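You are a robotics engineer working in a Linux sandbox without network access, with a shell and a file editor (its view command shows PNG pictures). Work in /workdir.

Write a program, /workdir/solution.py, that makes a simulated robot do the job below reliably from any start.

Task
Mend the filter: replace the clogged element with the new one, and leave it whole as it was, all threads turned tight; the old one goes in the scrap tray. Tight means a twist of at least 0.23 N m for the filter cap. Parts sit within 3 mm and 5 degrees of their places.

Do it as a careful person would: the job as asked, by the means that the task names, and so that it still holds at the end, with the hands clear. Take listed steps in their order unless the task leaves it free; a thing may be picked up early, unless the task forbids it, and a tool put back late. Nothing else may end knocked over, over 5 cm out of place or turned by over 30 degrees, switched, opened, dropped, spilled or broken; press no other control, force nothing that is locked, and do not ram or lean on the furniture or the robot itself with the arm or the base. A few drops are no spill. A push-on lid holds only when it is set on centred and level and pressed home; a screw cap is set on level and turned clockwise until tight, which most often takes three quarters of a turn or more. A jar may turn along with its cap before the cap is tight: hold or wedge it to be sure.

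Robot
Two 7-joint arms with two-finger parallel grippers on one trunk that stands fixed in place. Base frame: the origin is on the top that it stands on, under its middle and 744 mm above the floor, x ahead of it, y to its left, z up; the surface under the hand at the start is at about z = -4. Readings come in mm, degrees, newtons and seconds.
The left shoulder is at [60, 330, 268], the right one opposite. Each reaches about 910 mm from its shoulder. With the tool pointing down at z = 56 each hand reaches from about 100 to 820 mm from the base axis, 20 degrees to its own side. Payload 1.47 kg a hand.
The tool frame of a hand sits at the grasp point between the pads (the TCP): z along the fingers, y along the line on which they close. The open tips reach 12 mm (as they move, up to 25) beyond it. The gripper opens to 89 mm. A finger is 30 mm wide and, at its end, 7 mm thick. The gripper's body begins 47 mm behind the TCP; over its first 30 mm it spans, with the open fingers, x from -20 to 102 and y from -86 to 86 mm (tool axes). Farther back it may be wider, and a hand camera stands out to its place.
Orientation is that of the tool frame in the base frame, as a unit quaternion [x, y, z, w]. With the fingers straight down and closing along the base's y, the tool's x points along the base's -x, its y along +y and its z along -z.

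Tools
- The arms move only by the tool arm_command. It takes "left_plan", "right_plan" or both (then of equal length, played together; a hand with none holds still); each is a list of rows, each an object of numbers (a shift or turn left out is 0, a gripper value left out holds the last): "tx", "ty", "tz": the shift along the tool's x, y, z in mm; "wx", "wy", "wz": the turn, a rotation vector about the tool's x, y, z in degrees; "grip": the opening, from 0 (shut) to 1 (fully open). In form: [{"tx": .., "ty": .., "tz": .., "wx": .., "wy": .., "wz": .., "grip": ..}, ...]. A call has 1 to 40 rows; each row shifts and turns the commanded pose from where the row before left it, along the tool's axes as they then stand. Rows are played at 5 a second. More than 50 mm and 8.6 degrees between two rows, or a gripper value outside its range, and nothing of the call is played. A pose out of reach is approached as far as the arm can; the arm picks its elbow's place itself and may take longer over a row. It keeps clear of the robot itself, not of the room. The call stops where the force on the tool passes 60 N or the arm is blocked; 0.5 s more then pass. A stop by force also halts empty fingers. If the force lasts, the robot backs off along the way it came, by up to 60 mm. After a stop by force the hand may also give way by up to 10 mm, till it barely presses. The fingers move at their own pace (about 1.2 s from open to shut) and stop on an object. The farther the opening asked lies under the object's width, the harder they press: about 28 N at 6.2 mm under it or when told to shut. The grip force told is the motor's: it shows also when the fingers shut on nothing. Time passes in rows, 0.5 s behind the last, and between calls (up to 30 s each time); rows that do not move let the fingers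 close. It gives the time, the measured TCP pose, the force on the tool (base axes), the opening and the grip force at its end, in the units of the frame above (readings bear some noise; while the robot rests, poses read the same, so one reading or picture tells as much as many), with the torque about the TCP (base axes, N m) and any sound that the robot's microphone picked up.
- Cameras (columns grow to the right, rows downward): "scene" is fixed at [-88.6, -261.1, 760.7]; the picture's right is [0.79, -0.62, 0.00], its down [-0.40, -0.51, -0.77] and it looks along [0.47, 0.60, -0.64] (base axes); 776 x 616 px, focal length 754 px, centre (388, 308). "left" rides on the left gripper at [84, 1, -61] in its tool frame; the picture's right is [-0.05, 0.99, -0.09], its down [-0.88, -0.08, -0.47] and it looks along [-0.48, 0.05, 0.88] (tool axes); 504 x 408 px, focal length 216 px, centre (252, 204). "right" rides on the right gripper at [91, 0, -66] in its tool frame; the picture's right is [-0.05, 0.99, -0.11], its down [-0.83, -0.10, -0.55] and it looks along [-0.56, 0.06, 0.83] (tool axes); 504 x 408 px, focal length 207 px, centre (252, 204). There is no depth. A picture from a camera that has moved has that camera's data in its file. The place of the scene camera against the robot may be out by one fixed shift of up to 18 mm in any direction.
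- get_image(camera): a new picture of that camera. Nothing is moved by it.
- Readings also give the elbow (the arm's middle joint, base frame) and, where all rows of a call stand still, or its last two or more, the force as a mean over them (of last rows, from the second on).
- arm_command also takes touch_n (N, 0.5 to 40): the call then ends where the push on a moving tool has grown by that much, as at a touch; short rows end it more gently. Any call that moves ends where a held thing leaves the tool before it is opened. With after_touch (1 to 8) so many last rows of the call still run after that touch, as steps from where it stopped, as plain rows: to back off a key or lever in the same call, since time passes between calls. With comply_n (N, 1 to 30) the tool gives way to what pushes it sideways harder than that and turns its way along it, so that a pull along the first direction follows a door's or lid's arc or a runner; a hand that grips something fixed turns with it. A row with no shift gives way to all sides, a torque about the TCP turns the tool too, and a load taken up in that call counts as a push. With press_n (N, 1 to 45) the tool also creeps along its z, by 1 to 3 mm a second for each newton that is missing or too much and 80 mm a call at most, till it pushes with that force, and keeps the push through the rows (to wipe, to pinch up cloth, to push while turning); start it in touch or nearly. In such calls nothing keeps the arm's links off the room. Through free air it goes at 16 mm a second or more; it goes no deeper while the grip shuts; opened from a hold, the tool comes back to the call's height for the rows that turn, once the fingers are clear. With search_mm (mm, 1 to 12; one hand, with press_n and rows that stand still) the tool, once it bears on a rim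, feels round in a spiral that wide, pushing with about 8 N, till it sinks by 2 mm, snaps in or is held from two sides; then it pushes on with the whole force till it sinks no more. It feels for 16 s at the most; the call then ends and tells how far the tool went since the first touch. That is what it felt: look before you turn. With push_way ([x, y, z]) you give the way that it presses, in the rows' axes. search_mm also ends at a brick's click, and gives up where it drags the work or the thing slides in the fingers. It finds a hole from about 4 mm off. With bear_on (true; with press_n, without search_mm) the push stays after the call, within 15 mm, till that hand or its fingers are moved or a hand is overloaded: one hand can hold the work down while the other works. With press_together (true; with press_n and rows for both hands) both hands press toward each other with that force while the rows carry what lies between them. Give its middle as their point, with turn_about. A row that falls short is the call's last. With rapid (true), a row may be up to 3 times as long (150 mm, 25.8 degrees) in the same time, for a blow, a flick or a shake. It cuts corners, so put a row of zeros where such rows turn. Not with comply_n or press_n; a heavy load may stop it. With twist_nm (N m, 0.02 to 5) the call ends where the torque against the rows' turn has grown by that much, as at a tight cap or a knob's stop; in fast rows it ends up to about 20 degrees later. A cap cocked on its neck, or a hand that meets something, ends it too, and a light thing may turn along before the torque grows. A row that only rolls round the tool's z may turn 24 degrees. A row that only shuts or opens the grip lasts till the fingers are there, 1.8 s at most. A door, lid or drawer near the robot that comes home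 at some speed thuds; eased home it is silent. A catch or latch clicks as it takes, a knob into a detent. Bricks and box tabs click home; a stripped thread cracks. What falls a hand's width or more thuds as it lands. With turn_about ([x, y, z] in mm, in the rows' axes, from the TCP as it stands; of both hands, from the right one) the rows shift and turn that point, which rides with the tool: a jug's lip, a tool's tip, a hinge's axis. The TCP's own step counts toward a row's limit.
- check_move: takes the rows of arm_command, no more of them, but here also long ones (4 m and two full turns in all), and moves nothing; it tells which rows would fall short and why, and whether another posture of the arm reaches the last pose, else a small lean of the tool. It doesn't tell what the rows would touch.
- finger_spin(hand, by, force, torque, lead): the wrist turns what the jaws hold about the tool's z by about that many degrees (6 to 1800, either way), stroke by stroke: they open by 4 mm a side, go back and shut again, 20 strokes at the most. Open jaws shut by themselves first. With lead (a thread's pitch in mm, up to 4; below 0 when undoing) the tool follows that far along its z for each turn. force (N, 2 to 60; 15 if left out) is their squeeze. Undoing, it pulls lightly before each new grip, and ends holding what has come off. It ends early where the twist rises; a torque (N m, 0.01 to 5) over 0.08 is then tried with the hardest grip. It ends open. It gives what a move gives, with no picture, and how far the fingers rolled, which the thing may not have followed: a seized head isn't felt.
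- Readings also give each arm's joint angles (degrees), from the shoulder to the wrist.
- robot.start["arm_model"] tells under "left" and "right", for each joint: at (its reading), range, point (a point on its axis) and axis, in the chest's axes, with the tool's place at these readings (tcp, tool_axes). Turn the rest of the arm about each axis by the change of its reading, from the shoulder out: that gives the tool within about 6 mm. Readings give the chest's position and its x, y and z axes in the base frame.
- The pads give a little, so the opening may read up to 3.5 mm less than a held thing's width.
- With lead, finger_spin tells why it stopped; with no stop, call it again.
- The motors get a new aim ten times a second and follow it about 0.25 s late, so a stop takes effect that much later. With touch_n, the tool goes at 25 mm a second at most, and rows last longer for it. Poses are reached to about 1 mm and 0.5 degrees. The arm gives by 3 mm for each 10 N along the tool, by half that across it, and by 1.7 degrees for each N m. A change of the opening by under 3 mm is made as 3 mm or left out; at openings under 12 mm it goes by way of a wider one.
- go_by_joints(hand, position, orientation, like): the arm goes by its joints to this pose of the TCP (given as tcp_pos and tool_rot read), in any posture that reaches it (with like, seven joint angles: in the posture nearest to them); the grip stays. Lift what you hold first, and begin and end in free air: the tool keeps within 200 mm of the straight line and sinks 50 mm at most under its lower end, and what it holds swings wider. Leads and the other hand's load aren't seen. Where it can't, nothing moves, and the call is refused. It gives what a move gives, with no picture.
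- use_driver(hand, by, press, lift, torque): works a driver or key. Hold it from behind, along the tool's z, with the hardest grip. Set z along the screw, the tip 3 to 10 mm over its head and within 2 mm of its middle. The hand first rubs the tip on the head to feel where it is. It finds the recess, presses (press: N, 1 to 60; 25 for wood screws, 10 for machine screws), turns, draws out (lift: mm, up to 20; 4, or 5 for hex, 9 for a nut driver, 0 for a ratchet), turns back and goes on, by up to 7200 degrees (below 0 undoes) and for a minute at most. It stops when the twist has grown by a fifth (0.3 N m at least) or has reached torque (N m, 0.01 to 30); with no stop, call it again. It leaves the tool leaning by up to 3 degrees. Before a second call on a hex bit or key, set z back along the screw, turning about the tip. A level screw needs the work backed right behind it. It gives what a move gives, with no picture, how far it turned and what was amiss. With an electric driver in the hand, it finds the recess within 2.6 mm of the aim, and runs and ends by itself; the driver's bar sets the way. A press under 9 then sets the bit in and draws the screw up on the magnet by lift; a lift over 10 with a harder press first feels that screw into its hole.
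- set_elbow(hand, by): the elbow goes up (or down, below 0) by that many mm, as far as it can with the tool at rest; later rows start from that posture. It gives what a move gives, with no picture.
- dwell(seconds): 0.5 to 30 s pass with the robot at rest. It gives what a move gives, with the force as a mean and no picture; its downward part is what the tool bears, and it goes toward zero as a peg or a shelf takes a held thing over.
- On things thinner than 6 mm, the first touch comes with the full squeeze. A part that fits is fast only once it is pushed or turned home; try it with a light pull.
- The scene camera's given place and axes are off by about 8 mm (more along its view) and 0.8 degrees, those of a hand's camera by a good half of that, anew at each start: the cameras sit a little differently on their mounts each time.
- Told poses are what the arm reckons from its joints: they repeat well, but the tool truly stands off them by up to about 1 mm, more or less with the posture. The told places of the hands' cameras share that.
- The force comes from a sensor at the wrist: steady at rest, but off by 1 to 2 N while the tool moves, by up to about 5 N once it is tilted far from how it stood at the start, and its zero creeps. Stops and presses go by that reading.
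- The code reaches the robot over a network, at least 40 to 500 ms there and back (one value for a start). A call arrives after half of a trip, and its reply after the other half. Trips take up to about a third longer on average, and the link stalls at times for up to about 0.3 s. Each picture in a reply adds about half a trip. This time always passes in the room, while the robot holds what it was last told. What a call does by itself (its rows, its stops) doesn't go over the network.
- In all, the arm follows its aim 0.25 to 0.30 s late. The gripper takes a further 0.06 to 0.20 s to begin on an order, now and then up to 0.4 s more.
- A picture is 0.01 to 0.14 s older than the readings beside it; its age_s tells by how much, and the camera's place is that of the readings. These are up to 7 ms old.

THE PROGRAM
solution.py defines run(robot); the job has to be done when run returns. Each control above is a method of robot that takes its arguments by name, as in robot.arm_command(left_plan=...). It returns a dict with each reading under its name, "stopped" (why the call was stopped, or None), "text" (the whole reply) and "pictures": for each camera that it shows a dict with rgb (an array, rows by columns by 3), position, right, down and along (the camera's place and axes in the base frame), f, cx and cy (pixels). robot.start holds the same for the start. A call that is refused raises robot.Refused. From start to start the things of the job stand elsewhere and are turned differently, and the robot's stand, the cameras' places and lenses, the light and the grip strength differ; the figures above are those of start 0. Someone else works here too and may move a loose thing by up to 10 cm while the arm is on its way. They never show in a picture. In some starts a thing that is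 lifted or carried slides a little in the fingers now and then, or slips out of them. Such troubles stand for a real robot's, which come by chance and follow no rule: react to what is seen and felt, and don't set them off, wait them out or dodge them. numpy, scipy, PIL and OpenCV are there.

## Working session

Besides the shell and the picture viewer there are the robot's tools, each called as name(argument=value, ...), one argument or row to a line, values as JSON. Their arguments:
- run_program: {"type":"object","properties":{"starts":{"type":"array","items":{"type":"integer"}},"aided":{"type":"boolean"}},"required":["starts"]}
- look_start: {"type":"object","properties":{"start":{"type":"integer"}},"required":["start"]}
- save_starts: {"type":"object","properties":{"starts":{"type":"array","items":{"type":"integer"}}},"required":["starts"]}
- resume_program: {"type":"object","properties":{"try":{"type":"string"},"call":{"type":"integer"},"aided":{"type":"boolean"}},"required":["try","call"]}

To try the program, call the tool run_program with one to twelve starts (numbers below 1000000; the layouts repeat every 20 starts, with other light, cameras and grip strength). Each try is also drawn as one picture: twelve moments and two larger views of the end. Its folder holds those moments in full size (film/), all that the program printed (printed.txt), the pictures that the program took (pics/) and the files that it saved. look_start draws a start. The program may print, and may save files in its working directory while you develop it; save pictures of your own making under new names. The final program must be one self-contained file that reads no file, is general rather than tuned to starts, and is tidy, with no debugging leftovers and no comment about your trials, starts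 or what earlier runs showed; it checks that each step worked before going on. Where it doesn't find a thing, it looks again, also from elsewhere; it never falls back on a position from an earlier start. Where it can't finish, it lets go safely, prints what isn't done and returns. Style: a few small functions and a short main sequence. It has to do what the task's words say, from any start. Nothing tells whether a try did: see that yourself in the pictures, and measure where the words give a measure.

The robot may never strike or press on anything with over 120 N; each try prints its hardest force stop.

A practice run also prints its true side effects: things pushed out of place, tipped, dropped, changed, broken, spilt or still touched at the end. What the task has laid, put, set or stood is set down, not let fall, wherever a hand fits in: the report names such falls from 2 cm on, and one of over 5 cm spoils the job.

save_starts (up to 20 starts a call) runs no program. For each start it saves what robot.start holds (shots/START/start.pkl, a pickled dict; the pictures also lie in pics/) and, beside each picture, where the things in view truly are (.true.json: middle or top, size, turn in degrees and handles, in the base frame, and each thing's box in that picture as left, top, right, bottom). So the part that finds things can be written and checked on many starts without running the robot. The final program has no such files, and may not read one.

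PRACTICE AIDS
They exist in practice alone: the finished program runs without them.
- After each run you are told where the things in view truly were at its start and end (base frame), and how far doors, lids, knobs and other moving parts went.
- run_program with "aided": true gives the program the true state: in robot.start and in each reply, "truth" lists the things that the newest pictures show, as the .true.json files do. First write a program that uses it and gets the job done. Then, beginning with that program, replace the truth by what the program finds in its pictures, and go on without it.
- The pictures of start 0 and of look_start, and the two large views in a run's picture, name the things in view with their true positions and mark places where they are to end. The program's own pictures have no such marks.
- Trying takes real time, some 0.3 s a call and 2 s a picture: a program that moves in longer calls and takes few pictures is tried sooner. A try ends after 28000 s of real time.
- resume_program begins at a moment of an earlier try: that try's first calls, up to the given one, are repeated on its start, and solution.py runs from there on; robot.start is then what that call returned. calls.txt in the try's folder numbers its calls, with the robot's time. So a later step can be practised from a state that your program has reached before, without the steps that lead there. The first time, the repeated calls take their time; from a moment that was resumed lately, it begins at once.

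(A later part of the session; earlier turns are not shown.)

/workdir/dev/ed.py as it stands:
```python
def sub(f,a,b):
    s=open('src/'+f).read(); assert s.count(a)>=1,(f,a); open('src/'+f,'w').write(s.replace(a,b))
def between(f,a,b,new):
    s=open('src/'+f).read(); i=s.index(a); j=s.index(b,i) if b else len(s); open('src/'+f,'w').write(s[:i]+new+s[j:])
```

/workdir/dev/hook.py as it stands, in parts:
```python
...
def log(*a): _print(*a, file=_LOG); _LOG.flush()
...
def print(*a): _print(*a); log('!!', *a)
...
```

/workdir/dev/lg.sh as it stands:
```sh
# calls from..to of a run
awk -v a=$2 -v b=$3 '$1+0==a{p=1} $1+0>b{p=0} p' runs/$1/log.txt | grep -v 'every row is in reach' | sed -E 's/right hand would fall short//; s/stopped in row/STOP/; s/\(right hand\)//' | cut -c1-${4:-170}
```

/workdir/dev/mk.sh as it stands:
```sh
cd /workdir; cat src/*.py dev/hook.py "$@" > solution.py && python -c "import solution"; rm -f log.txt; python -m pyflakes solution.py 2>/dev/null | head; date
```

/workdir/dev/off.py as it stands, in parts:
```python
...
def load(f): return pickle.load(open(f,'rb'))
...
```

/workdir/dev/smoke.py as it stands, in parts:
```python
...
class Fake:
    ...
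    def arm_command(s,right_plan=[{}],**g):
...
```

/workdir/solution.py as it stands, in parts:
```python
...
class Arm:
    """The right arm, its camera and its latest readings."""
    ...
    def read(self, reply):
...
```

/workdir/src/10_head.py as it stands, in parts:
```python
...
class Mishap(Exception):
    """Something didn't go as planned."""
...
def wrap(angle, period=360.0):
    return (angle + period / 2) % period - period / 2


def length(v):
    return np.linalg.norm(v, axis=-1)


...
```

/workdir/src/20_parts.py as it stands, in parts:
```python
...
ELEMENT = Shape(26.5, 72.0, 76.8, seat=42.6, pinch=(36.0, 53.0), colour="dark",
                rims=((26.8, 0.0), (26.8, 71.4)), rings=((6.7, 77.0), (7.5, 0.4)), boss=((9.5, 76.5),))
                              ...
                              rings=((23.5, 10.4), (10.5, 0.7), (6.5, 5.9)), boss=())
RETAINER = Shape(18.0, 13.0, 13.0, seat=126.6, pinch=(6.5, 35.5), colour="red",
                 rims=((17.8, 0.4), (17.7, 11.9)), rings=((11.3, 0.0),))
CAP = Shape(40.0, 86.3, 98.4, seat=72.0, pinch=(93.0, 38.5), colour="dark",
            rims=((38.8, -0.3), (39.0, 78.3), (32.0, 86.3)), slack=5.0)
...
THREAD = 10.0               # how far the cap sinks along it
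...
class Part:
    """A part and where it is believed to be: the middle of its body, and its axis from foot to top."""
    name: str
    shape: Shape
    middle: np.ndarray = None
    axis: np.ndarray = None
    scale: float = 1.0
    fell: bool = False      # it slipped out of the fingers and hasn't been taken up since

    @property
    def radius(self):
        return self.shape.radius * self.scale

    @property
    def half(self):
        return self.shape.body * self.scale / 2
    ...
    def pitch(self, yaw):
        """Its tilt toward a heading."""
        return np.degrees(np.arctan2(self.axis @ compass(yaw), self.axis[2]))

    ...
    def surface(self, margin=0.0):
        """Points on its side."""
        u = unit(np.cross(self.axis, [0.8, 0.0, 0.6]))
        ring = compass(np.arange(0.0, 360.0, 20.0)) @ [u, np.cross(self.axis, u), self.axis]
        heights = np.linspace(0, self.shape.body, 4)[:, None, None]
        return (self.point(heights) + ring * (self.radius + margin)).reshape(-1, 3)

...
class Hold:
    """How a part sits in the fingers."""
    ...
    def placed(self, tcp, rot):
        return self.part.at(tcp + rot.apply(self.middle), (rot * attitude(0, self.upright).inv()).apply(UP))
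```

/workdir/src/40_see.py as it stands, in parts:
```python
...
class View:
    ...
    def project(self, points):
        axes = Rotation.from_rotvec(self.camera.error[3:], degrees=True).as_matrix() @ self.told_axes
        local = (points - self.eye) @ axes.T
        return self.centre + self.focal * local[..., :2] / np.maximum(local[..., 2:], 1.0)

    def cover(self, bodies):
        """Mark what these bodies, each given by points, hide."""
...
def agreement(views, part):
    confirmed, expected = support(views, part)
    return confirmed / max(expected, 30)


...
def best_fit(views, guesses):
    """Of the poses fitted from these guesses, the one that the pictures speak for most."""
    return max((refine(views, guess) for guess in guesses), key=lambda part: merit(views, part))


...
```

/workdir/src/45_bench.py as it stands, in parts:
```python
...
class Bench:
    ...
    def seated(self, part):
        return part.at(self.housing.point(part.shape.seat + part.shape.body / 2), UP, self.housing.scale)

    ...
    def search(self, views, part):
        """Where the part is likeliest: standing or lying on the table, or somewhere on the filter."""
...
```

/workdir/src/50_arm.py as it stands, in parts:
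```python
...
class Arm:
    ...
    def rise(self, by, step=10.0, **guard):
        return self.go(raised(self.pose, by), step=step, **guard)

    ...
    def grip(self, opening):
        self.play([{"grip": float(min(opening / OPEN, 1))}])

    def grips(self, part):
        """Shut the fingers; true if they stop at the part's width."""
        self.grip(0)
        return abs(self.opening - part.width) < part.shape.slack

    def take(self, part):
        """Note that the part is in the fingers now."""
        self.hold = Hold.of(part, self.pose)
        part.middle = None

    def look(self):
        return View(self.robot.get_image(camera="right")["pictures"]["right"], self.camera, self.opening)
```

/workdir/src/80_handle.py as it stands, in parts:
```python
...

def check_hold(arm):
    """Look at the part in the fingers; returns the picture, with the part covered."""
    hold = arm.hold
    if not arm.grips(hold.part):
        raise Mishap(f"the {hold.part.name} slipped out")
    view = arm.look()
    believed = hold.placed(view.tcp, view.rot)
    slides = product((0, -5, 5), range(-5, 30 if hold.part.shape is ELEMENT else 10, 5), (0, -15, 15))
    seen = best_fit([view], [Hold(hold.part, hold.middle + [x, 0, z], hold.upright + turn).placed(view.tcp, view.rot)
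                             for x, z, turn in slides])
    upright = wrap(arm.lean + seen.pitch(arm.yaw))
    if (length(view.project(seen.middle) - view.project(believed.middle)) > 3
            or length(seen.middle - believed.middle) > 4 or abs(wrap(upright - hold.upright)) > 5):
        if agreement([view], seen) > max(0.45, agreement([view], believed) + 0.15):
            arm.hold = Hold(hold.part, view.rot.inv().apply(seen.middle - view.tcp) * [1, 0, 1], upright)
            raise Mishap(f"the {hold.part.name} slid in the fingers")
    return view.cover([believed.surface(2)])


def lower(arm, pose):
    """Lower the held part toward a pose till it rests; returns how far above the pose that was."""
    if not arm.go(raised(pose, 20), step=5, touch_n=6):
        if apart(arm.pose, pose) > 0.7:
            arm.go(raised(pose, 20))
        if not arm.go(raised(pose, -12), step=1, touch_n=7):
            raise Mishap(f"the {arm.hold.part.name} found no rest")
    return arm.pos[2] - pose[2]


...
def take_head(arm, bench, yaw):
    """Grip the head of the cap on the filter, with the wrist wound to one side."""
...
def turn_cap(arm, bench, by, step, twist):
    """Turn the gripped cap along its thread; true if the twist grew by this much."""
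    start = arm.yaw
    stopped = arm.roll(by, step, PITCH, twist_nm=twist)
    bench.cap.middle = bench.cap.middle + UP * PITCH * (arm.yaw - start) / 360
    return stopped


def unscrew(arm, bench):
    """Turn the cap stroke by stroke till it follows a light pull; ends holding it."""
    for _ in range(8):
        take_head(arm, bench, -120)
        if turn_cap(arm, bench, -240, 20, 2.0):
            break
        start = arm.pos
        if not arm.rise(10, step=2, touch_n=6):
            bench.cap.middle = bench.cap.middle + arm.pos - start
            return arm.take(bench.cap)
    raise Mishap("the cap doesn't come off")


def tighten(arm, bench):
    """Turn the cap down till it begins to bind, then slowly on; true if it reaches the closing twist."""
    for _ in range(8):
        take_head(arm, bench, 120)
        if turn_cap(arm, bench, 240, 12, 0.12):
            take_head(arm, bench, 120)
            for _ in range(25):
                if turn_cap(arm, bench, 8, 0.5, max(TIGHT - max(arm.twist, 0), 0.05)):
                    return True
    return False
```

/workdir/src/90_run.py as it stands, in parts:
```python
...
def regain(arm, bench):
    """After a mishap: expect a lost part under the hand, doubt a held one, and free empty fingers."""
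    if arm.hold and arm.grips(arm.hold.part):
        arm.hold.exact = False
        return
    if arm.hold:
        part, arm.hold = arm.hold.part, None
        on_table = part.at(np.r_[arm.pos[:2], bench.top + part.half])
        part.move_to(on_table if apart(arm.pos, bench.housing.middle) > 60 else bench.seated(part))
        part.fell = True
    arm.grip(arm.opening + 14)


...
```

```bash
cd /workdir && bash dev/lg.sh 031_start200 76 200 135 | grep -v "CHECK\|PIC\|inspect\|##" | sed -E 's/ j \[[^]]*\]//; s/take_off\.//' | cut -c1-130
```

```text
76 unscrew.take_head.roll t 126.2 [290.7, 160.0, 166.7] F [-0.2, 0.2, 0.1] Tz 0.01 w 55.9 0.0  
77 unscrew.take_head t 127.3 [291.1, 160.0, 167.9] F [0.0, 0.2, 0.4] Tz 0.0 w 55.9 0.1  
78 take_head.grips.grip t 128.9 [291.1, 160.0, 168.0] F [-0.1, 0.2, 0.5] Tz -0.01 w 35.0 28.1  
79 unscrew.turn_cap.roll t 132.0 [290.6, 159.8, 169.7] F [-2.6, 0.0, -0.8] Tz -0.04 w 35.0 27.6  
80 unscrew.rise t 133.3 [290.6, 159.8, 169.7] F [-0.8, 0.1, 0.1] Tz -0.02 w 35.0 28.7 STOP 3
81 unscrew.take_head.grip t 134.5 [291.3, 159.5, 169.6] F [0.3, 0.0, -0.1] Tz -0.01 w 55.9 0.1  
82 unscrew.take_head.roll t 137.9 [291.0, 159.5, 169.6] F [-0.3, 0.5, -0.1] Tz 0.0 w 55.9 0.0  
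83 unscrew.take_head t 138.9 [291.6, 160.4, 169.9] F [-0.2, -0.4, 0.3] Tz 0.0 w 55.9 0.1  
84 take_head.grips.grip t 140.4 [290.9, 159.8, 170.0] F [-1.6, -2.1, 1.3] Tz -0.01 w 35.0 27.8  
85 unscrew.turn_cap.roll t 143.4 [290.7, 159.9, 171.8] F [-2.3, -2.3, 1.1] Tz -0.04 w 35.0 28.4  
86 unscrew.rise t 144.7 [290.7, 159.9, 171.8] F [-0.7, -0.2, -0.8] Tz -0.02 w 35.0 28.0 STOP
87 unscrew.take_head.grip t 146.0 [291.5, 159.9, 172.2] F [-0.4, 0.0, 0.2] Tz -0.01 w 55.9 0.0  
88 unscrew.take_head.roll t 149.2 [292.0, 160.1, 171.9] F [0.0, -0.4, -0.1] Tz 0.01 w 55.9 0.0  
89 unscrew.take_head t 150.3 [289.9, 159.8, 171.8] F [-0.3, 0.0, -0.1] Tz 0.01 w 55.9 0.1  
90 take_head.grips.grip t 151.7 [290.6, 160.2, 171.9] F [1.4, 1.6, -0.3] Tz -0.01 w 34.6 28.0  
91 unscrew.turn_cap.roll t 154.8 [291.0, 159.7, 173.2] F [-0.2, 0.0, -2.3] Tz 0.0 w 34.6 27.7  
92 unscrew.rise t 156.3 [290.5, 159.5, 183.8] F [0.0, -0.3, -0.6] Tz -0.01 w 1.9 1.7 STOP 6 
!! Trying again: STOP 6 : the held thing left the tool; the commanded pose is now the measured one
93 regain.grip t 157.6 [290.5, 159.5, 183.3] F [0.4, -0.2, -0.3] Tz -0.01 w 16.0 0.1  
106 unscrew.take_head.approach t 172.5 [290.6, 159.2, 196.6] F [-0.2, -0.2, 0.9] Tz 0.0 w 88.9 0.0  
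107 take_head.close_on.grip t 173.9 [290.6, 159.2, 196.7] F [-0.1, -0.2, 0.9] Tz -0.01 w 55.9 0.1  
108 unscrew.take_head.close_on t 175.2 [291.3, 159.9, 190.4] F [-0.2, -0.3, 0.5] Tz 0.0 w 55.9 0.0  
109 unscrew.take_head.close_on t 177.4 [291.7, 160.5, 171.2] F [-0.3, -0.3, 0.3] Tz -0.01 w 55.9 0.1  
110 close_on.grips.grip t 179.0 [290.8, 160.2, 171.3] F [-1.9, -1.7, 1.4] Tz -0.01 w 34.6 28.2  
111 unscrew.turn_cap.roll t 183.7 [291.5, 159.9, 173.4] F [-1.2, 0.9, 0.3] Tz -0.99 w 33.1 27.9  
112 unscrew.rise t 184.9 [291.4, 159.9, 173.4] F [-0.3, -0.2, 0.2] Tz -0.63 w 33.1 27.9 STOP
113 unscrew.take_head.grip t 186.2 [291.0, 160.2, 173.5] F [-0.1, -0.2, 0.2] Tz 0.0 w 55.5 0.1  
114 unscrew.take_head.roll t 189.2 [291.0, 160.2, 173.4] F [0.4, -0.1, 0.1] Tz -0.01 w 55.5 0.1  
115 unscrew.take_head t 190.3 [291.0, 160.2, 173.4] F [0.3, -0.2, 0.2] Tz -0.01 w 55.9 0.1  
116 take_head.grips.grip t 191.7 [291.1, 160.0, 173.8] F [-0.9, -0.9, 0.7] Tz -0.01 w 33.8 28.1  
117 unscrew.turn_cap.roll t 196.3 [291.5, 159.8, 176.1] F [-0.5, 0.8, -0.1] Tz -0.81 w 33.1 27.5  
118 unscrew.rise t 197.6 [291.4, 159.8, 176.1] F [-0.5, -0.1, -0.2] Tz -0.61 w 33.1 28.3 STO
119 unscrew.take_head.grip t 199.0 [291.4, 159.8, 176.0] F [0.0, -0.4, -0.2] Tz -0.02 w 55.9 0.0  
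120 unscrew.take_head.roll t 202.3 [291.8, 159.5, 176.0] F [0.2, -0.1, 0.0] Tz -0.01 w 55.9 0.0  
121 unscrew.take_head t 203.3 [290.6, 161.2, 176.3] F [-0.3, -0.3, -0.2] Tz -0.01 w 55.9 0.0  
122 take_head.grips.grip t 204.8 [290.4, 160.7, 175.9] F [0.4, 0.3, 0.2] Tz -0.02 w 33.4 27.9  
123 unscrew.turn_cap.roll t 208.8 [289.3, 161.4, 180.3] F [-0.3, -0.7, 0.7] Tz 0.0 w 0.0 23.2 STOP 9 :
!! Trying again: STOP 9 : the held thing left the tool; the commanded pose is now the measured one
124 regain.grip t 210.0 [289.1, 161.4, 181.0] F [-1.6, -1.0, 2.6] Tz -0.02 w 13.7 0.0  
137 unscrew.take_head.approach t 226.4 [291.3, 159.8, 196.4] F [-0.1, -0.2, 0.2] Tz 0.0 w 88.9 0.0  
138 take_head.close_on.grip t 227.8 [291.3, 159.8, 196.5] F [-0.2, -0.3, 0.2] Tz 0.0 w 55.9 0.1  
139 unscrew.take_head.close_on t 229.1 [291.1, 160.4, 189.1] F [0.1, -0.2, 0.1] Tz 0.0 w 55.9 0.0  
140 unscrew.take_head.close_on t 231.1 [290.5, 159.0, 172.4] F [0.2, -0.2, 0.1] Tz 0.01 w 55.9 0.1  
141 close_on.grips.grip t 232.6 [291.2, 159.5, 172.6] F [1.7, 1.4, 0.4] Tz 0.0 w 33.4 28.3  
142 unscrew.turn_cap.roll t 237.2 [291.0, 159.8, 175.4] F [0.4, -0.5, 1.9] Tz -1.02 w 33.1 28.0  
143 unscrew.rise t 238.5 [291.0, 159.8, 175.4] F [0.8, 0.4, 0.3] Tz -0.57 w 33.1 27.9 STOP 
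144 unscrew.take_head.grip t 239.9 [290.1, 159.1, 175.4] F [-0.2, -0.2, -0.1] Tz 0.0 w 55.9 0.1  
145 unscrew.take_head.roll t 243.2 [290.2, 159.4, 175.7] F [-0.2, -0.1, 0.3] Tz -0.01 w 55.9 0.0  
146 unscrew.take_head t 244.2 [291.6, 159.8, 173.6] F [-0.3, -0.3, 0.2] Tz -0.01 w 55.9 0.1  
147 take_head.grips.grip t 245.8 [291.3, 159.5, 173.6] F [-1.8, -1.8, 0.7] Tz 0.0 w 33.4 27.8  
148 unscrew.turn_cap.roll t 250.9 [292.3, 160.0, 176.2] F [0.5, 1.4, -0.3] Tz -1.1 w 33.1 27.6  
149 unscrew.rise t 252.2 [292.3, 160.0, 176.2] F [1.1, 0.4, -0.2] Tz -0.05 w 33.1 28.6 STOP
150 unscrew.take_head.grip t 253.4 [292.3, 160.0, 176.2] F [0.0, 0.0, -0.1] Tz 0.0 w 55.5 0.0  
151 unscrew.take_head.roll t 256.4 [293.1, 160.1, 176.2] F [-0.2, 0.0, -0.1] Tz 0.0 w 55.5 0.1  
152 unscrew.take_head t 257.5 [290.5, 159.0, 176.0] F [0.1, -0.1, 0.2] Tz -0.01 w 55.5 0.1  
153 take_head.grips.grip t 258.9 [290.6, 160.2, 176.2] F [1.9, 1.8, 0.3] Tz 0.0 w 33.8 27.9  
154 unscrew.turn_cap.roll t 263.1 [288.6, 160.9, 180.3] F [0.3, -0.7, 1.0] Tz 0.01 w 0.0 22.5 STOP 9 :
!! Trying again: STOP 9 : the held thing left the tool; the commanded pose is now the measured one
155 regain.grip t 264.4 [288.6, 160.9, 181.2] F [0.9, 0.2, 2.3] Tz 0.01 w 13.7 0.1  
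168 unscrew.take_head.approach t 280.9 [291.0, 159.8, 197.6] F [-0.1, -0.5, 0.0] Tz -0.01 w 88.5 0.1  
169 take_head.close_on.grip t 282.3 [290.9, 159.9, 197.6] F [0.1, -0.1, 0.2] Tz -0.01 w 55.5 0.1  
170 unscrew.take_head.close_on t 283.5 [290.9, 159.6, 189.3] F [-0.1, -0.4, 0.5] Tz 0.0 w 55.5 0.0  
171 unscrew.take_head.close_on t 285.6 [290.7, 159.6, 172.2] F [-0.2, 0.2, 0.3] Tz 0.0 w 55.5 0.0  
172 close_on.grips.grip t 287.0 [291.1, 159.9, 172.3] F [0.2, -0.4, 0.2] Tz 0.0 w 34.6 28.0  
173 unscrew.turn_cap.roll t 292.1 [290.0, 159.6, 174.6] F [-1.5, -0.2, 0.0] Tz -0.9 w 33.1 27.5  
174 unscrew.rise t 293.4 [290.0, 159.6, 174.7] F [-0.8, 0.4, -0.5] Tz -0.56 w 33.1 27.9 STO
175 unscrew.take_head.grip t 294.6 [290.0, 159.7, 174.6] F [-0.3, -0.4, 0.1] Tz 0.0 w 55.9 0.2  
176 unscrew.take_head.roll t 297.9 [290.5, 159.8, 174.8] F [-0.2, 0.1, 0.5] Tz 0.0 w 55.9 0.1  
177 unscrew.take_head t 298.9 [290.9, 160.4, 173.9] F [0.0, -0.2, 0.4] Tz 0.01 w 55.9 0.1  
178 take_head.grips.grip t 300.4 [291.3, 159.4, 173.9] F [-0.5, -1.1, 0.4] Tz 0.02 w 33.8 28.2  
179 unscrew.turn_cap.roll t 305.6 [290.9, 159.8, 176.3] F [-0.6, 0.1, 0.5] Tz -1.07 w 33.1 27.6  
180 unscrew.rise t 306.9 [290.9, 159.8, 176.3] F [0.4, 0.1, -0.1] Tz -0.06 w 33.1 27.2 STOP
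181 unscrew.take_head.grip t 308.3 [290.9, 159.8, 176.2] F [0.0, -0.2, 0.2] Tz 0.01 w 55.5 0.0  
182 unscrew.take_head.roll t 311.4 [291.1, 159.7, 176.6] F [0.2, -0.5, 0.0] Tz 0.0 w 55.5 0.1  
183 unscrew.take_head t 312.4 [290.5, 160.0, 175.4] F [0.0, 0.0, -0.2] Tz 0.0 w 55.5 0.0  
184 take_head.grips.grip t 313.9 [290.6, 160.2, 175.4] F [0.1, 0.1, 0.0] Tz 0.01 w 33.4 28.2  
185 unscrew.turn_cap.roll t 318.4 [291.4, 161.0, 180.1] F [-0.5, -0.2, 1.1] Tz 0.0 w 0.0 21.6 STOP 12
!! Trying again: STOP 12 : the held thing left the tool; the commanded pose is now the measured one
186 regain.grip t 319.6 [291.7, 161.3, 181.0] F [0.3, 0.9, 2.4] Tz -0.02 w 13.7 0.1  
193 approach.recentre.unwind t 330.8 [309.7, -20.1, 350.2] F [-0.1, 0.1, 0.3] Tz 0.0 w 88.9 0.1  
```

```bash
cd /workdir && bash dev/lg.sh 031_start200 200 290 135 | grep -v "CHECK\|PIC\|inspect\|take_head.grip \|take_head.roll\|close_on" | sed -E 's/ j \[[^]]*\]//; s/take_off\.//' | cut -c1-130 | head -50; echo; bash dev/lg.sh 026_start120 88 125 135 | grep -v "CHECK\|PIC\|inspect\|take_head.grip \|take_head.roll" | sed -E 's/ j \[[^]]*\]//; s/take_off\.//' | cut -c1-130 | head -24
```

```text
201 unscrew.take_head.approach t 339.3 [290.7, 160.1, 197.0] F [-0.2, -0.1, -0.1] Tz 0.01 w 88.9 0.2  
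206 unscrew.turn_cap.roll t 350.4 [290.8, 159.9, 174.1] F [0.3, 0.3, 0.3] Tz -1.07 w 33.1 27.9  
207 unscrew.rise t 351.7 [290.9, 159.9, 174.1] F [0.0, 0.1, 0.2] Tz -0.6 w 33.1 27.9 STOP 3
210 unscrew.take_head t 357.4 [291.0, 159.8, 174.4] F [0.2, -0.2, 0.2] Tz -0.01 w 55.9 0.0  
211 take_head.grips.grip t 358.9 [290.6, 160.1, 174.3] F [-0.5, -0.5, 0.6] Tz -0.01 w 33.8 27.6  
212 unscrew.turn_cap.roll t 363.9 [291.0, 159.9, 176.4] F [-0.3, 1.2, 0.1] Tz -1.07 w 33.1 28.0  
213 unscrew.rise t 365.2 [291.0, 159.9, 176.5] F [0.3, 0.0, 0.1] Tz -0.08 w 33.1 28.2 STOP 
216 unscrew.take_head t 370.8 [291.1, 159.4, 175.9] F [-0.1, 0.2, 0.3] Tz 0.0 w 55.9 0.0  
217 take_head.grips.grip t 372.2 [290.9, 159.8, 175.9] F [0.6, 0.4, 0.4] Tz 0.0 w 33.8 27.5  
218 unscrew.turn_cap.roll t 376.1 [291.4, 160.3, 180.2] F [-0.7, -0.2, 0.9] Tz 0.01 w 0.0 14.7 STOP 9 
!! Trying again: STOP 9 : the held thing left the tool; the commanded pose is now the measured one
219 regain.grip t 377.3 [291.9, 160.6, 181.1] F [0.7, 0.1, 2.2] Tz -0.02 w 13.7 0.0  
## agree locate cap foot [291.03 159.79  63.54] tilt 0.2 s 0.940 A 0.85 | true ([291.0, 160.0], [63.0, 156.0], 0)
## located cap foot [290.94 159.74  63.7 ] tilt 0.0 s 0.940 | true ([291.0, 160.0], [63.0, 156.0], 0)
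232 unscrew.take_head.approach t 393.9 [291.2, 160.3, 196.9] F [0.1, 0.1, 0.3] Tz 0.0 w 88.9 0.1  
237 unscrew.turn_cap.roll t 404.7 [291.9, 159.7, 174.9] F [-0.2, 0.4, 0.5] Tz -0.81 w 33.1 28.1  
238 unscrew.rise t 406.0 [291.9, 159.7, 174.9] F [0.6, 0.2, 0.0] Tz -0.07 w 33.1 27.4 STOP 
241 unscrew.take_head t 411.3 [291.6, 159.8, 173.8] F [0.0, 0.3, 0.1] Tz 0.01 w 55.5 0.0  
242 take_head.grips.grip t 412.8 [290.8, 160.0, 174.0] F [-1.6, -2.0, 0.8] Tz 0.01 w 33.8 27.7  
243 unscrew.turn_cap.roll t 417.4 [290.6, 159.8, 176.7] F [-0.7, 0.2, 0.3] Tz -0.88 w 33.1 28.0  
244 unscrew.rise t 418.7 [290.8, 160.2, 176.7] F [0.0, 0.4, -1.7] Tz 0.01 w 33.1 28.0 STOP 
247 unscrew.take_head t 424.5 [291.1, 160.1, 175.8] F [-0.1, 0.2, 0.3] Tz 0.0 w 55.9 0.0  
248 take_head.grips.grip t 425.9 [291.1, 160.1, 175.9] F [-0.1, 0.2, 0.3] Tz 0.01 w 33.1 27.6  
249 unscrew.turn_cap.roll t 429.7 [290.8, 160.2, 178.4] F [0.2, 0.1, -2.8] Tz 0.0 w 33.1 28.2  
250 unscrew.rise t 431.7 [291.6, 160.5, 188.5] F [-0.1, -0.4, -2.5] Tz 0.0 w 33.1 27.8  
252 set_aside.approach t 435.4 [291.1, 159.7, 253.8] F [-0.1, 0.0, -2.8] Tz 0.01 w 33.1 27.8
253 set_aside.approach t 440.1 [139.8, 109.2, 149.3] F [0.1, -0.1, -3.0] Tz 0.01 w 30.0 28.1  
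254 check_hold.grips.grip t 440.9 [140.1, 109.4, 149.4] F [0.1, 0.0, -3.0] Tz 0.0 w 30.0 28.1  
!! Trying again: the cap slipped out
255 regain.grips.grip t 441.8 [140.1, 109.3, 149.4] F [0.1, 0.0, -2.9] Tz 0.0 w 30.0 27.8  
256 regain.grip t 443.0 [140.2, 109.4, 149.4] F [0.2, 0.0, 0.1] Tz 0.01 w 43.7 0.1  
## agree locate cap foot [136.77  90.06  32.75] tilt 89.6 s 0.940 A 0.83 | true ([129.0, 44.0], [-17.0, 83.0], 90)
## located cap foot [136.77  90.06  32.75] tilt 89.6 s 0.940 | true ([129.0, 44.0], [-17.0, 83.0], 90)
268 pick.approach t 462.5 [120.5, -8.1, 327.1] F [0.1, 0.2, -0.1] Tz -0.01 w 88.9 0.1  
275 set_aside.approach t 486.6 [120.9, -7.2, 290.8] F [-0.1, 0.0, -3.1] Tz 0.0 w 32.7 27.3  
276 set_aside.approach t 493.2 [549.4, -168.3, 97.2] F [-0.2, 0.0, -2.3] Tz 0.0 w 32.7 27.7  
277 check_hold.grips.grip t 494.1 [548.9, -168.7, 97.2] F [-0.2, 0.3, -2.8] Tz 0.0 w 32.7 27.9  
279 set_aside.set_down.lower t 496.5 [549.8, -166.9, 74.2] F [-0.1, -0.1, -2.3] Tz 0.01 w 32.7 27.6  
280 set_aside.set_down.lower t 497.6 [549.9, -168.5, 73.8] F [0.0, -0.3, -2.6] Tz 0.0 w 32.7 27.6  
281 set_aside.set_down.lower t 503.4 [550.4, -168.7, 53.6] F [-0.2, 0.2, -2.0] Tz 0.02 w 32.3 27.7 STO
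## lower -0.44 [ 0.54 -0.57 -0.44]
282 set_down.release.grip t 504.4 [550.6, -168.8, 53.7] F [0.0, -0.2, -0.4] Tz 0.0 w 46.0 0.1  
283 set_aside.set_down.release t 506.3 [549.4, -168.9, 93.6] F [-0.2, -0.1, -0.1] Tz 0.01 w 46.0 0.0  

89 unscrew.take_head t 142.6 [290.0, 160.6, 171.9] F [-0.1, 0.0, 0.3] Tz 0.0 w 55.9 0.1  
90 take_head.grips.grip t 144.2 [290.0, 160.6, 171.9] F [-0.1, 0.0, 0.6] Tz 0.0 w 34.8 28.2  
91 unscrew.turn_cap.roll t 147.3 [290.1, 159.9, 174.1] F [-0.5, -0.1, -0.7] Tz 0.0 w 34.3 27.8  
92 unscrew.rise t 149.0 [289.7, 160.0, 184.4] F [0.1, -0.1, 0.4] Tz 0.0 w 1.6 1.4 STOP 6 : t
!! Trying again: STOP 6 : the held thing left the tool; the commanded pose is now the measured one
93 regain.grip t 150.3 [289.7, 159.9, 184.3] F [0.2, -0.1, 0.4] Tz 0.0 w 16.1 0.0  
## agree locate cap foot [289.95 160.34  64.25] tilt 0.3 s 0.933 A 0.84 | true ([291.0, 160.0], [63.0, 155.0], 0)
## located cap foot [290.18 160.26  63.25] tilt 0.0 s 0.933 | true ([291.0, 160.0], [63.0, 155.0], 0)
106 unscrew.take_head.approach t 164.5 [290.0, 160.2, 195.4] F [-0.1, 0.1, 0.1] Tz 0.0 w 88.9 0.0  
107 take_head.close_on.grip t 166.0 [290.0, 160.2, 195.5] F [-0.1, 0.1, 0.2] Tz 0.0 w 55.9 0.1  
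108 unscrew.take_head.close_on t 167.3 [290.2, 159.3, 188.9] F [-0.2, 0.4, 0.2] Tz 0.0 w 55.9 0.1  
109 unscrew.take_head.close_on t 169.5 [290.0, 160.8, 170.7] F [0.0, 0.1, 0.1] Tz 0.0 w 55.9 0.0  
110 close_on.grips.grip t 171.0 [289.8, 160.6, 170.7] F [-0.8, -0.6, 0.4] Tz 0.03 w 34.1 28.1  
111 unscrew.turn_cap.roll t 175.7 [289.1, 160.1, 173.0] F [-3.1, -2.3, 1.3] Tz -0.95 w 33.3 27.5  
112 unscrew.rise t 176.9 [289.6, 160.3, 173.1] F [-0.1, 0.3, -1.0] Tz 0.0 w 33.3 27.8 STOP 3
115 unscrew.take_head t 182.4 [290.4, 160.4, 173.2] F [-0.1, 0.3, 0.1] Tz 0.0 w 56.4 0.2  
116 take_head.grips.grip t 184.0 [290.2, 160.4, 172.8] F [-0.1, -0.2, 0.4] Tz 0.0 w 33.3 28.2  
117 unscrew.turn_cap.roll t 187.2 [290.0, 160.4, 174.7] F [0.1, 0.2, -0.8] Tz 0.0 w 33.3 27.8  
118 unscrew.rise t 189.1 [290.0, 160.7, 184.6] F [-0.1, 0.3, -1.3] Tz -0.01 w 33.3 27.5  
120 set_aside.approach t 192.0 [290.2, 160.4, 254.6] F [0.0, 0.0, -0.9] Tz 0.0 w 33.3 27.5  
121 set_aside.approach t 195.7 [139.6, 109.7, 252.9] F [0.0, -0.1, -1.0] Tz 0.0 w 33.3 28.4  
122 check_hold.grips.grip t 196.6 [139.8, 109.8, 252.9] F [0.0, -0.1, -1.0] Tz 0.0 w 33.3 27.7  
124 set_aside.set_down.lower t 203.1 [139.9, 109.1, 123.0] F [-0.3, -0.2, -1.1] Tz 0.0 w 33.3 28.1  
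125 set_aside.set_down.lower t 204.2 [139.9, 110.2, 123.7] F [-0.3, -0.2, -1.1] Tz 0.0 w 33.3 28.2  
```

```bash
cd /workdir && python - <<'E'
import glob,pickle
for d in ('031_start200','026_start120'):
  last=None
  for f in sorted(glob.glob(f'runs/{d}/*.pkl')):
    n=int(f.split('/')[-1][:3])
    if 60<n<(290 if d[2]=='1' else 125):
        o=[o for k,o in pickle.load(open(f,'rb'))['truth'].items() if 'cap' in k][0]
        s={k:v for k,v in o.items() if k not in('box','name','size')}
        if s!=last: print(d,n,str(s)[:260])
        last=s
E
```

```text
031_start200 63 {'centre': [291.0, 160.0, 103.0], 'yaw': 177.0, 'tilt': 0, 'foot_top_z': [57.0, 149.0]}
031_start200 98 {'centre': [291.0, 160.0, 109.0], 'yaw': 59.0, 'tilt': 0, 'foot_top_z': [63.0, 155.0]}
031_start200 129 {'centre': [291.0, 160.0, 109.0], 'yaw': 61.0, 'tilt': 0, 'foot_top_z': [63.0, 156.0]}
031_start200 160 {'centre': [291.0, 160.0, 109.0], 'yaw': 59.0, 'tilt': 0, 'foot_top_z': [63.0, 155.0]}
031_start200 191 {'centre': [291.0, 160.0, 109.0], 'yaw': 61.0, 'tilt': 0, 'foot_top_z': [63.0, 156.0]}
031_start200 260 {'centre': [129.0, 44.0, 33.0], 'yaw': 170.0, 'tilt': 90, 'foot_top_z': [-17.0, 83.0]}
031_start200 278 {'centre': [540.0, -116.0, 76.0], 'yaw': -171.0, 'tilt': 91, 'foot_top_z': [25.0, 127.0]}
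031_start200 288 {'centre': [543.0, -115.0, 33.0], 'yaw': -170.0, 'tilt': 90, 'foot_top_z': [-17.0, 82.0]}
026_start120 63 {'centre': [291.0, 160.0, 103.0], 'yaw': 177.0, 'tilt': 0, 'foot_top_z': [57.0, 149.0]}
026_start120 98 {'centre': [291.0, 160.0, 109.0], 'yaw': 60.0, 'tilt': 0, 'foot_top_z': [63.0, 155.0]}
026_start120 123 {'centre': [140.0, 110.0, 189.0], 'yaw': -162.0, 'tilt': 0, 'foot_top_z': [143.0, 236.0]}
```

```bash
cd /workdir && bash dev/lg.sh 031_start200 68 77 150 | grep -v "CHECK\|PIC" | sed -E 's/ j \[[^]]*\]//; s/take_off\.//' ; cat > dev/depth.py <<'E'
import glob,re,pickle,numpy as np,os,sys
tr=lambda o: np.sqrt(55**2-(o/2-9)**2)-30
D={}
for d in sorted(glob.glob('/workdir/runs/'+sys.argv[1])):
    name=None; first=True
    for l in open(d+'/log.txt'):
        if l.startswith('## located'): name=' '.join(l.split(' foot')[0].split()[2:])
        m=re.match(r'(\d+) (\S+check_hold) PIC',l)
        if m:
            p=pickle.load(open(f'{d}/{int(m[1]):03d}_{m[2]}.pkl','rb'))
            o=[o for k,o in p['truth'].items() if name in k and 'centre' in o][0]
            if o['tilt']<12 and abs(p['rot'][2])+abs(p['rot'][3])<.03:
                D.setdefault(name+('1' if first else ''),[]).append(round(o['foot_top_z'][1]-(p['tcp'][2]-tr(p['width'])),1))
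            first=False
for k,v in D.items(): print(k,len(v),'low',sorted(v)[:6],'pct',np.percentile(v,[10,50,90,100]).round(1))
E
python dev/depth.py '0[23][1567]_*' | sed 's/np.float64//g'
```

```text
68 unscrew.take_head.approach t 110.9 [291.2, 159.9, 191.4] F [-0.2, 0.1, -0.3] Tz 0.0 w 88.5 0.1  
69 take_head.close_on.grip t 112.4 [291.2, 159.9, 191.3] F [-0.2, 0.1, -0.3] Tz -0.01 w 56.2 0.1  
70 unscrew.take_head.close_on t 113.7 [291.1, 159.7, 183.5] F [0.2, -0.3, -0.1] Tz -0.02 w 56.2 0.1  
71 unscrew.take_head.close_on t 115.7 [291.2, 159.7, 165.0] F [0.2, 0.0, 0.2] Tz 0.0 w 56.2 0.0  
72 close_on.grips.grip t 117.2 [291.0, 159.6, 165.1] F [-0.7, -0.9, 0.7] Tz -0.01 w 35.0 27.9  
73 unscrew.turn_cap.roll t 120.2 [290.5, 160.0, 167.0] F [-3.3, -0.7, 0.0] Tz -0.05 w 35.0 27.7  
74 unscrew.rise t 121.5 [290.5, 160.0, 167.0] F [-1.5, -0.4, 0.1] Tz 0.04 w 35.0 27.9 STOP 4 : the force on
75 unscrew.take_head.grip t 123.0 [291.4, 159.6, 167.1] F [-0.2, 0.1, 0.1] Tz 0.0 w 55.9 0.0  
76 unscrew.take_head.roll t 126.2 [290.7, 160.0, 166.7] F [-0.2, 0.2, 0.1] Tz 0.01 w 55.9 0.0  
77 unscrew.take_head t 127.3 [291.1, 160.0, 167.9] F [0.0, 0.2, 0.4] Tz 0.0 w 55.9 0.1  
cap1 59 low [(4.4), (5.9), (6.8), (6.9), (7.0), (7.1)] pct [ 7.1  8.6  9.7 11.2]
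retainer 126 low [(5.2), (5.3), (6.0), (6.3), (6.7), (8.0)] pct [ 8.8  9.9 10.9 15.6]
strainer 117 low [(12.4), (12.5), (12.6), (12.8), (12.9), (12.9)] pct [13.4 14.3 15.5 17.5]
clogged element 42 low [(27.4), (28.0), (28.2), (28.5), (29.8), (30.0)] pct [29.8 32.  33.5 34. ]
cap 60 low [(4.7), (5.5), (7.7), (7.8), (8.2), (8.5)] pct [ 8.6  9.4 10.4 12.1]
new element 47 low [(30.6), (30.7), (31.0), (31.0), (31.1), (31.1)] pct [31.1 32.8 34.1 36.1]
```

```bash
cd /workdir && cat src/*.py > solution.py && cat >> solution.py <<'E'
def run(robot):
    arm = Arm.__new__(Arm); arm.robot = robot; arm.shoulder = np.array([60, -330, 268.]); arm.read(robot.start)
    def cmd(tag, rows, **g):
        r = robot.arm_command(right_plan=rows, **g); arm.read(r)
        print(tag, r["right_tcp_pos"][2], round(arm.yaw), r["right_force"], arm.twist, arm.opening, (r["stopped"] or "")[:70], [l for l in r["text"].split("\n") if "heard" in l])
    cmd("rest", [{}])
    cmd("pull6", [{"tz": -2}] * 5, touch_n=6)
    cmd("ccw", [{"wz": -5}] * 8, twist_nm=0.3)
    cmd("cw", [{"wz": 10, "tz": 3 / 36}] * 9, twist_nm=0.9)
    cmd("ccw", [{"wz": -10, "tz": -3 / 36}] * 16, twist_nm=0.4)
    cmd("pull6", [{"tz": -2}] * 5, touch_n=6)
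    cmd("down", [{"tz": 1}] * 20, touch_n=7)
    for n in (4, 8, 12, 16):
        cmd("pull%d" % n, [{"tz": -1}] * 8, touch_n=n)
E
```

```text
(no output)
```

resume_program(
  try="031_start200",
  call=110,
)

```text
start 200: the program ran to its end; ended at 204 s after 11 calls; force stops 0; side effects: diesel lid is still touched; picture: runs/032_start200/film.png
truly, at the start (base frame, mm): new element middle [270.0, 303.0, 32.0], turned -62.0 degrees; filter cap middle [291.0, 160.0, 103.0], turned 177.0 degrees; diesel scrap top [379.0, 22.0, 0.0], turned -79.0 degrees; scrap tray middle [379.0, 22.0, 8.0], turned -79.0 degrees; leaflet middle [578.0, 255.0, 121.0], turned -94.0 degrees
truly, at the end (base frame, mm): new element middle [270.0, 303.0, 32.0], turned -62.0 degrees; filter cap middle [292.0, 159.0, 133.0], turned 131.0 degrees; clogged element middle [291.0, 160.0, 72.0], turned -83.0 degrees; diesel scrap top [379.0, 22.0, 0.0], turned -79.0 degrees; scrap tray middle [379.0, 22.0, 8.0], turned -79.0 degrees; leaflet middle [578.0, 255.0, 121.0], turned -94.0 degrees
rest 171.5 -55 [-2.1, -1.7, 1.3] -0.01 34.6  []
pull6 171.5 -55 [-1.2, -0.5, 0.3] 0.0 34.6 stopped in row 4 (right hand): the force on the tool changed by as muc []
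ccw 171.5 -53 [-2.0, -0.4, 0.2] -0.03 35.0 stopped in row 3 (right hand): the torque grew by the amount asked; th []
cw 171.3 -143 [-2.7, 1.0, 3.8] -0.04 35.0  []
ccw 172.0 17 [-1.0, 0.4, 2.6] -0.03 34.6  []
pull6 182.4 17 [-0.2, -0.1, -2.8] -0.02 34.6  []
down 171.7 17 [-0.6, 1.0, -2.7] 0.03 34.6 stopped in row 15 (right hand): the force on the tool changed by as mu []
pull4 171.7 17 [-0.3, 0.7, -3.2] -0.02 34.6 stopped in row 3 (right hand): the force on the tool changed by as muc []
pull8 180.0 17 [0.0, -0.4, -2.7] -0.01 34.6  []
pull12 188.2 17 [0.1, 0.0, -2.9] -0.01 34.6  []
pull16 195.6 17 [-0.2, -0.4, -2.8] -0.02 34.6  []
```

```bash
cd /workdir && python - <<'E'
exec(open('dev/ed.py').read())
sub('20_parts.py','pinch=(93.0, 38.5)','pinch=(91.8, 38.5)')
sub('20_parts.py','pinch=(6.5, 35.5)','pinch=(6.0, 35.5)')
sub('50_arm.py','''    def take(self, part):''','''    def holds(self):
        """Shut the fingers; true if the part that was taken is still between them."""
        self.grip(0)
        return self.opening > 0.6 * self.hold.part.width

    def take(self, part):''')
between('80_handle.py','def check_hold(','def lower(','''def check_hold(arm, strict=False):
    """See that the part hasn't slid far in the fingers, or if strict, at all; returns the picture without the part."""
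    hold = arm.hold
    if not arm.holds():
        raise Mishap(f"the {hold.part.name} slipped out")
    view = arm.look()
    believed = hold.placed(view.tcp, view.rot)
    slides = product((0, -5, 5), range(-5, 30 if hold.part.shape is ELEMENT else 10, 5), (0, -15, 15))
    seen = best_fit([view], [Hold(hold.part, hold.middle + [x, 0, z], hold.upright + turn).placed(view.tcp, view.rot)
                             for x, z, turn in slides])
    upright = wrap(arm.lean + seen.pitch(arm.yaw))
    shift, turn = length(seen.middle - believed.middle), abs(wrap(upright - hold.upright))
    pixels = length(view.project(seen.middle) - view.project(believed.middle))
    moved = (shift > 4 or turn > 5 or pixels > 3) if strict else (shift > 10 or turn > 12)
    if moved and agreement([view], seen) > max(0.45, agreement([view], believed) + 0.15):
        arm.hold = Hold(hold.part, view.rot.inv().apply(seen.middle - view.tcp) * [1, 0, 1], upright)
        raise Mishap(f"the {hold.part.name} slid in the fingers")
    return view.cover([believed.surface(2)])


''')
between('80_handle.py','def unscrew(','def tighten(','''def unscrew(arm, bench):
    """Turn the cap stroke by stroke till it follows a light pull; ends holding it.

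    If it catches at the thread's start, a quarter turn forward frees it.
    """
    for _ in range(10):
        take_head(arm, bench, -120)
        if not turn_cap(arm, bench, -240, 20, 0.6):
            start = arm.pos
            if not arm.rise(10, step=2, touch_n=6):
                bench.cap.middle = bench.cap.middle + arm.pos - start
                return arm.take(bench.cap)
        elif bench.cap.middle[2] > bench.seated(bench.cap).middle[2] - THREAD / 2:
            take_head(arm, bench, -30)
            turn_cap(arm, bench, 90, 10, 0.2)
    raise Mishap("the cap doesn't come off")


''')
sub('90_run.py','''    check_hold(arm)
    if not push_home''','''    check_hold(arm, strict=True)
    if not push_home''')
sub('90_run.py','if arm.hold and arm.grips(arm.hold.part):','if arm.hold and arm.holds():')
sub('90_run.py','part.fell = True','part.fell = part is not bench.cap')
sub('20_parts.py',"# it slipped out of the fingers and hasn't been taken up since","# it slipped out of the fingers, and is to be set anew wherever it landed")
E
grep -h "turn_cap.roll" runs/0[23][1567]_*/log.txt | grep unscrew | grep -c "torque"; for d in runs/031_*; do echo -n "$(grep -c 'unscrew.turn_cap' $d/log.txt) "; grep -m1 "located cap" $d/log.txt | cut -c16-70 | tr '\n' ' '; grep "located cap" $d/log.txt | tail -1 | cut -c16-50; done; grep -h "unscrew.rise" runs/0[23][1567]_*/log.txt | grep -v stopped | sed -E 's/.*F \[[^,]*, [^,]*, ([^]]*)\].*/\1/' | sort -n | tr '\n' ' '
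```

```text
0
5 foot [245.38  57.04  61.6 ] tilt 0.0 s 0.971 | true ([2 foot [245.49  57.03  69.89] tilt 0.
4 foot [296.87  18.14  64.8 ] tilt 0.0 s 1.008 | true ([2 foot [296.65  18.29  71.85] tilt 0.
4 foot [285.13  89.84  55.2 ] tilt 0.0 s 0.932 | true ([2 foot [285.23  89.9   61.41] tilt 0.
4 foot [290.04 160.24  58.  ] tilt 0.0 s 0.934 | true ([2 foot [290.12 160.06  63.2 ] tilt 0.
5 foot [274.01 119.68  50.99] tilt 0.0 s 0.922 | true ([2 foot [273.85 119.93  59.25] tilt 0.
5 foot [277.69 146.42  53.09] tilt 0.0 s 0.922 | true ([2 foot [277.77 146.58  61.08] tilt 0.
5 foot [320.39  35.99  61.78] tilt 0.0 s 1.007 | true ([3 foot [320.15  35.86  70.13] tilt 0.
19 foot [290.96 159.84  57.58] tilt 0.0 s 0.940 | true ([2 foot [291.16 159.8   63.7 ] tilt 0.
5 foot [244.93  56.72  61.45] tilt 0.0 s 0.972 | true ([2 foot [245.07  56.68  69.93] tilt 0.
5 foot [178.7   78.83  62.77] tilt 0.0 s 1.018 | true ([1 foot [178.76  78.77  72.21] tilt 0.
4 foot [258.46 139.05  56.83] tilt 0.0 s 1.008 | true ([2 foot [258.29 139.25  66.13] tilt 0.
5 foot [535.06  24.38  59.03] tilt 0.0 s 0.987 | true ([5 foot [535.04  24.3   66.72] tilt 0.
-3.0 -3.0 -2.6 -2.5 -2.5 -2.4 -2.3 -2.1 -2.0 -1.8 -1.7 -1.7 -1.7 -1.7 -1.7 -1.7 -1.6 -1.6 -1.6 -1.6 -1.6 -1.4 -1.4 -1.4 -1.4 -1.4 -1.3 -1.3 -1.3 -1.2 -1.2 -1.2 -1.2 -1.1 -1.1 -1.1 -1.0 -1.0 -1.0 -0.9 -0.9 -0.9 -0.8 -0.8 -0.8 -0.8 -0.8 -0.7 -0.7 -0.7 -0.7 -0.7 -0.7 -0.6 -0.6 -0.6 -0.5 -0.3 -0.2 -0.1 
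```

```bash
cd /workdir && python - <<'E'
import glob,re,numpy as np
tr=lambda o: np.sqrt(55**2-(o/2-9)**2)-30
out=[];T=[]
for d in sorted(glob.glob('runs/0[23][1567]_*')):
    z=None
    for l in open(d+'/log.txt'):
        if l.startswith('## stock cap'): s=float(re.search(r' s (\S+)',l)[1])
        m=re.match(r'\d+ tighten.turn_cap\S* t \S+ \[.*?, .*?, (.*?)\] F .*? Tz (\S+) w (\S+)',l)
        if m: z=float(m[1])-tr(float(m[3])); t=float(m[2])
        if l.startswith('## feel') and z: out.append(12.1*s-(float(l.split()[2])-z)); T.append(t)
print('gap tips-shoulder at end of tightening',np.percentile(out,[0,10,50,90,100]).round(1),len(out)); print(np.percentile(T,[0,10,50,90,100]))
E
python - <<'E'
import os; os.chdir('/workdir')
exec(open('dev/ed.py').read())
sub('80_handle.py','arm.rise(10, step=2, touch_n=6)','arm.rise(10, step=2, touch_n=8)')
E
cat dev/scen.py dev/slip.py
```

```text
gap tips-shoulder at end of tightening [-1.2  0.6  2.6  4.6  5.5] 58
[-0.09  -0.046  0.04   0.083  0.11 ]
SEED, WHEN, MAXN, PSLIP = 0, (2.0, 6.0), 4, 0.6

# random slips while a part is lifted or carried
_S = {'rng': None, 'at': None, 'n': 0}
_take = Arm.take
def _take2(self, part):
    _take(self, part)
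    if _S['rng'] is None: _S['rng'] = np.random.default_rng(int(abs(self.camera.place[0]) * 1e4) + SEED)
    r = _S['rng']
    _S['at'] = r.uniform(*WHEN) if self.hold.exact and _S['n'] < MAXN and r.random() < PSLIP else None
Arm.take = _take2
_play = Arm.play
def _play2(self, rows, **guard):
    if self.hold and _S['at'] is not None and 'approach' in _where() and len(rows) <= 40:
        k = int(_S['at'] / 0.2)
        if k < len(rows):
            _S['at'] = None; _S['n'] += 1
            rows = [dict(r) for r in rows[:max(k, 0) + 3]]; rows[max(k, 0)]['grip'] = min((self.opening + 14) / OPEN, 1)
            self.read(self.robot.arm_command(right_plan=rows))
            log('!! INJECT slip', self.hold.part.name, self.pos)
            raise Mishap('injected slip of the ' + self.hold.part.name)
        _S['at'] -= 0.2 * len(rows) + 0.3
    return _play(self, rows, **guard)
Arm.play = _play2
_regain = regain
def regain(arm, bench):
    _S['m'] = _S.get('m', 0) + 1
    if _S['m'] - _S['n'] > 9 or arm.time > 2600: raise RuntimeError('dev abort')
    _regain(arm, bench)
_locate = locate
def locate(*a):
    try: return _locate(*a)
    except Mishap as e:
        if 'to be found' in str(e): _S['m'] = _S.get('m', 0) + 4
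        raise
```

```bash
cd /workdir && echo "SEED, WHEN, MAXN, PSLIP = 5, (0.6, 5.0), 4, 0.6" > dev/scen.py && timeout 550 python dev/smoke.py 2 2>&1 | tail -5; bash dev/mk.sh dev/scen.py dev/slip.py; df -h /workdir | tail -1; du -sh runs
```

```text
Trying again: the strainer slipped out
Trying again: the new element isn't to be found
Trying again: the strainer slipped out
Not done: refit the strainer; refit the retainer; set the cap on; screw the cap tight
1245 calls
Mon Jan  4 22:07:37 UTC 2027
/dev/vda        252G  8.5G   73G  11% /
7.1G	runs
```

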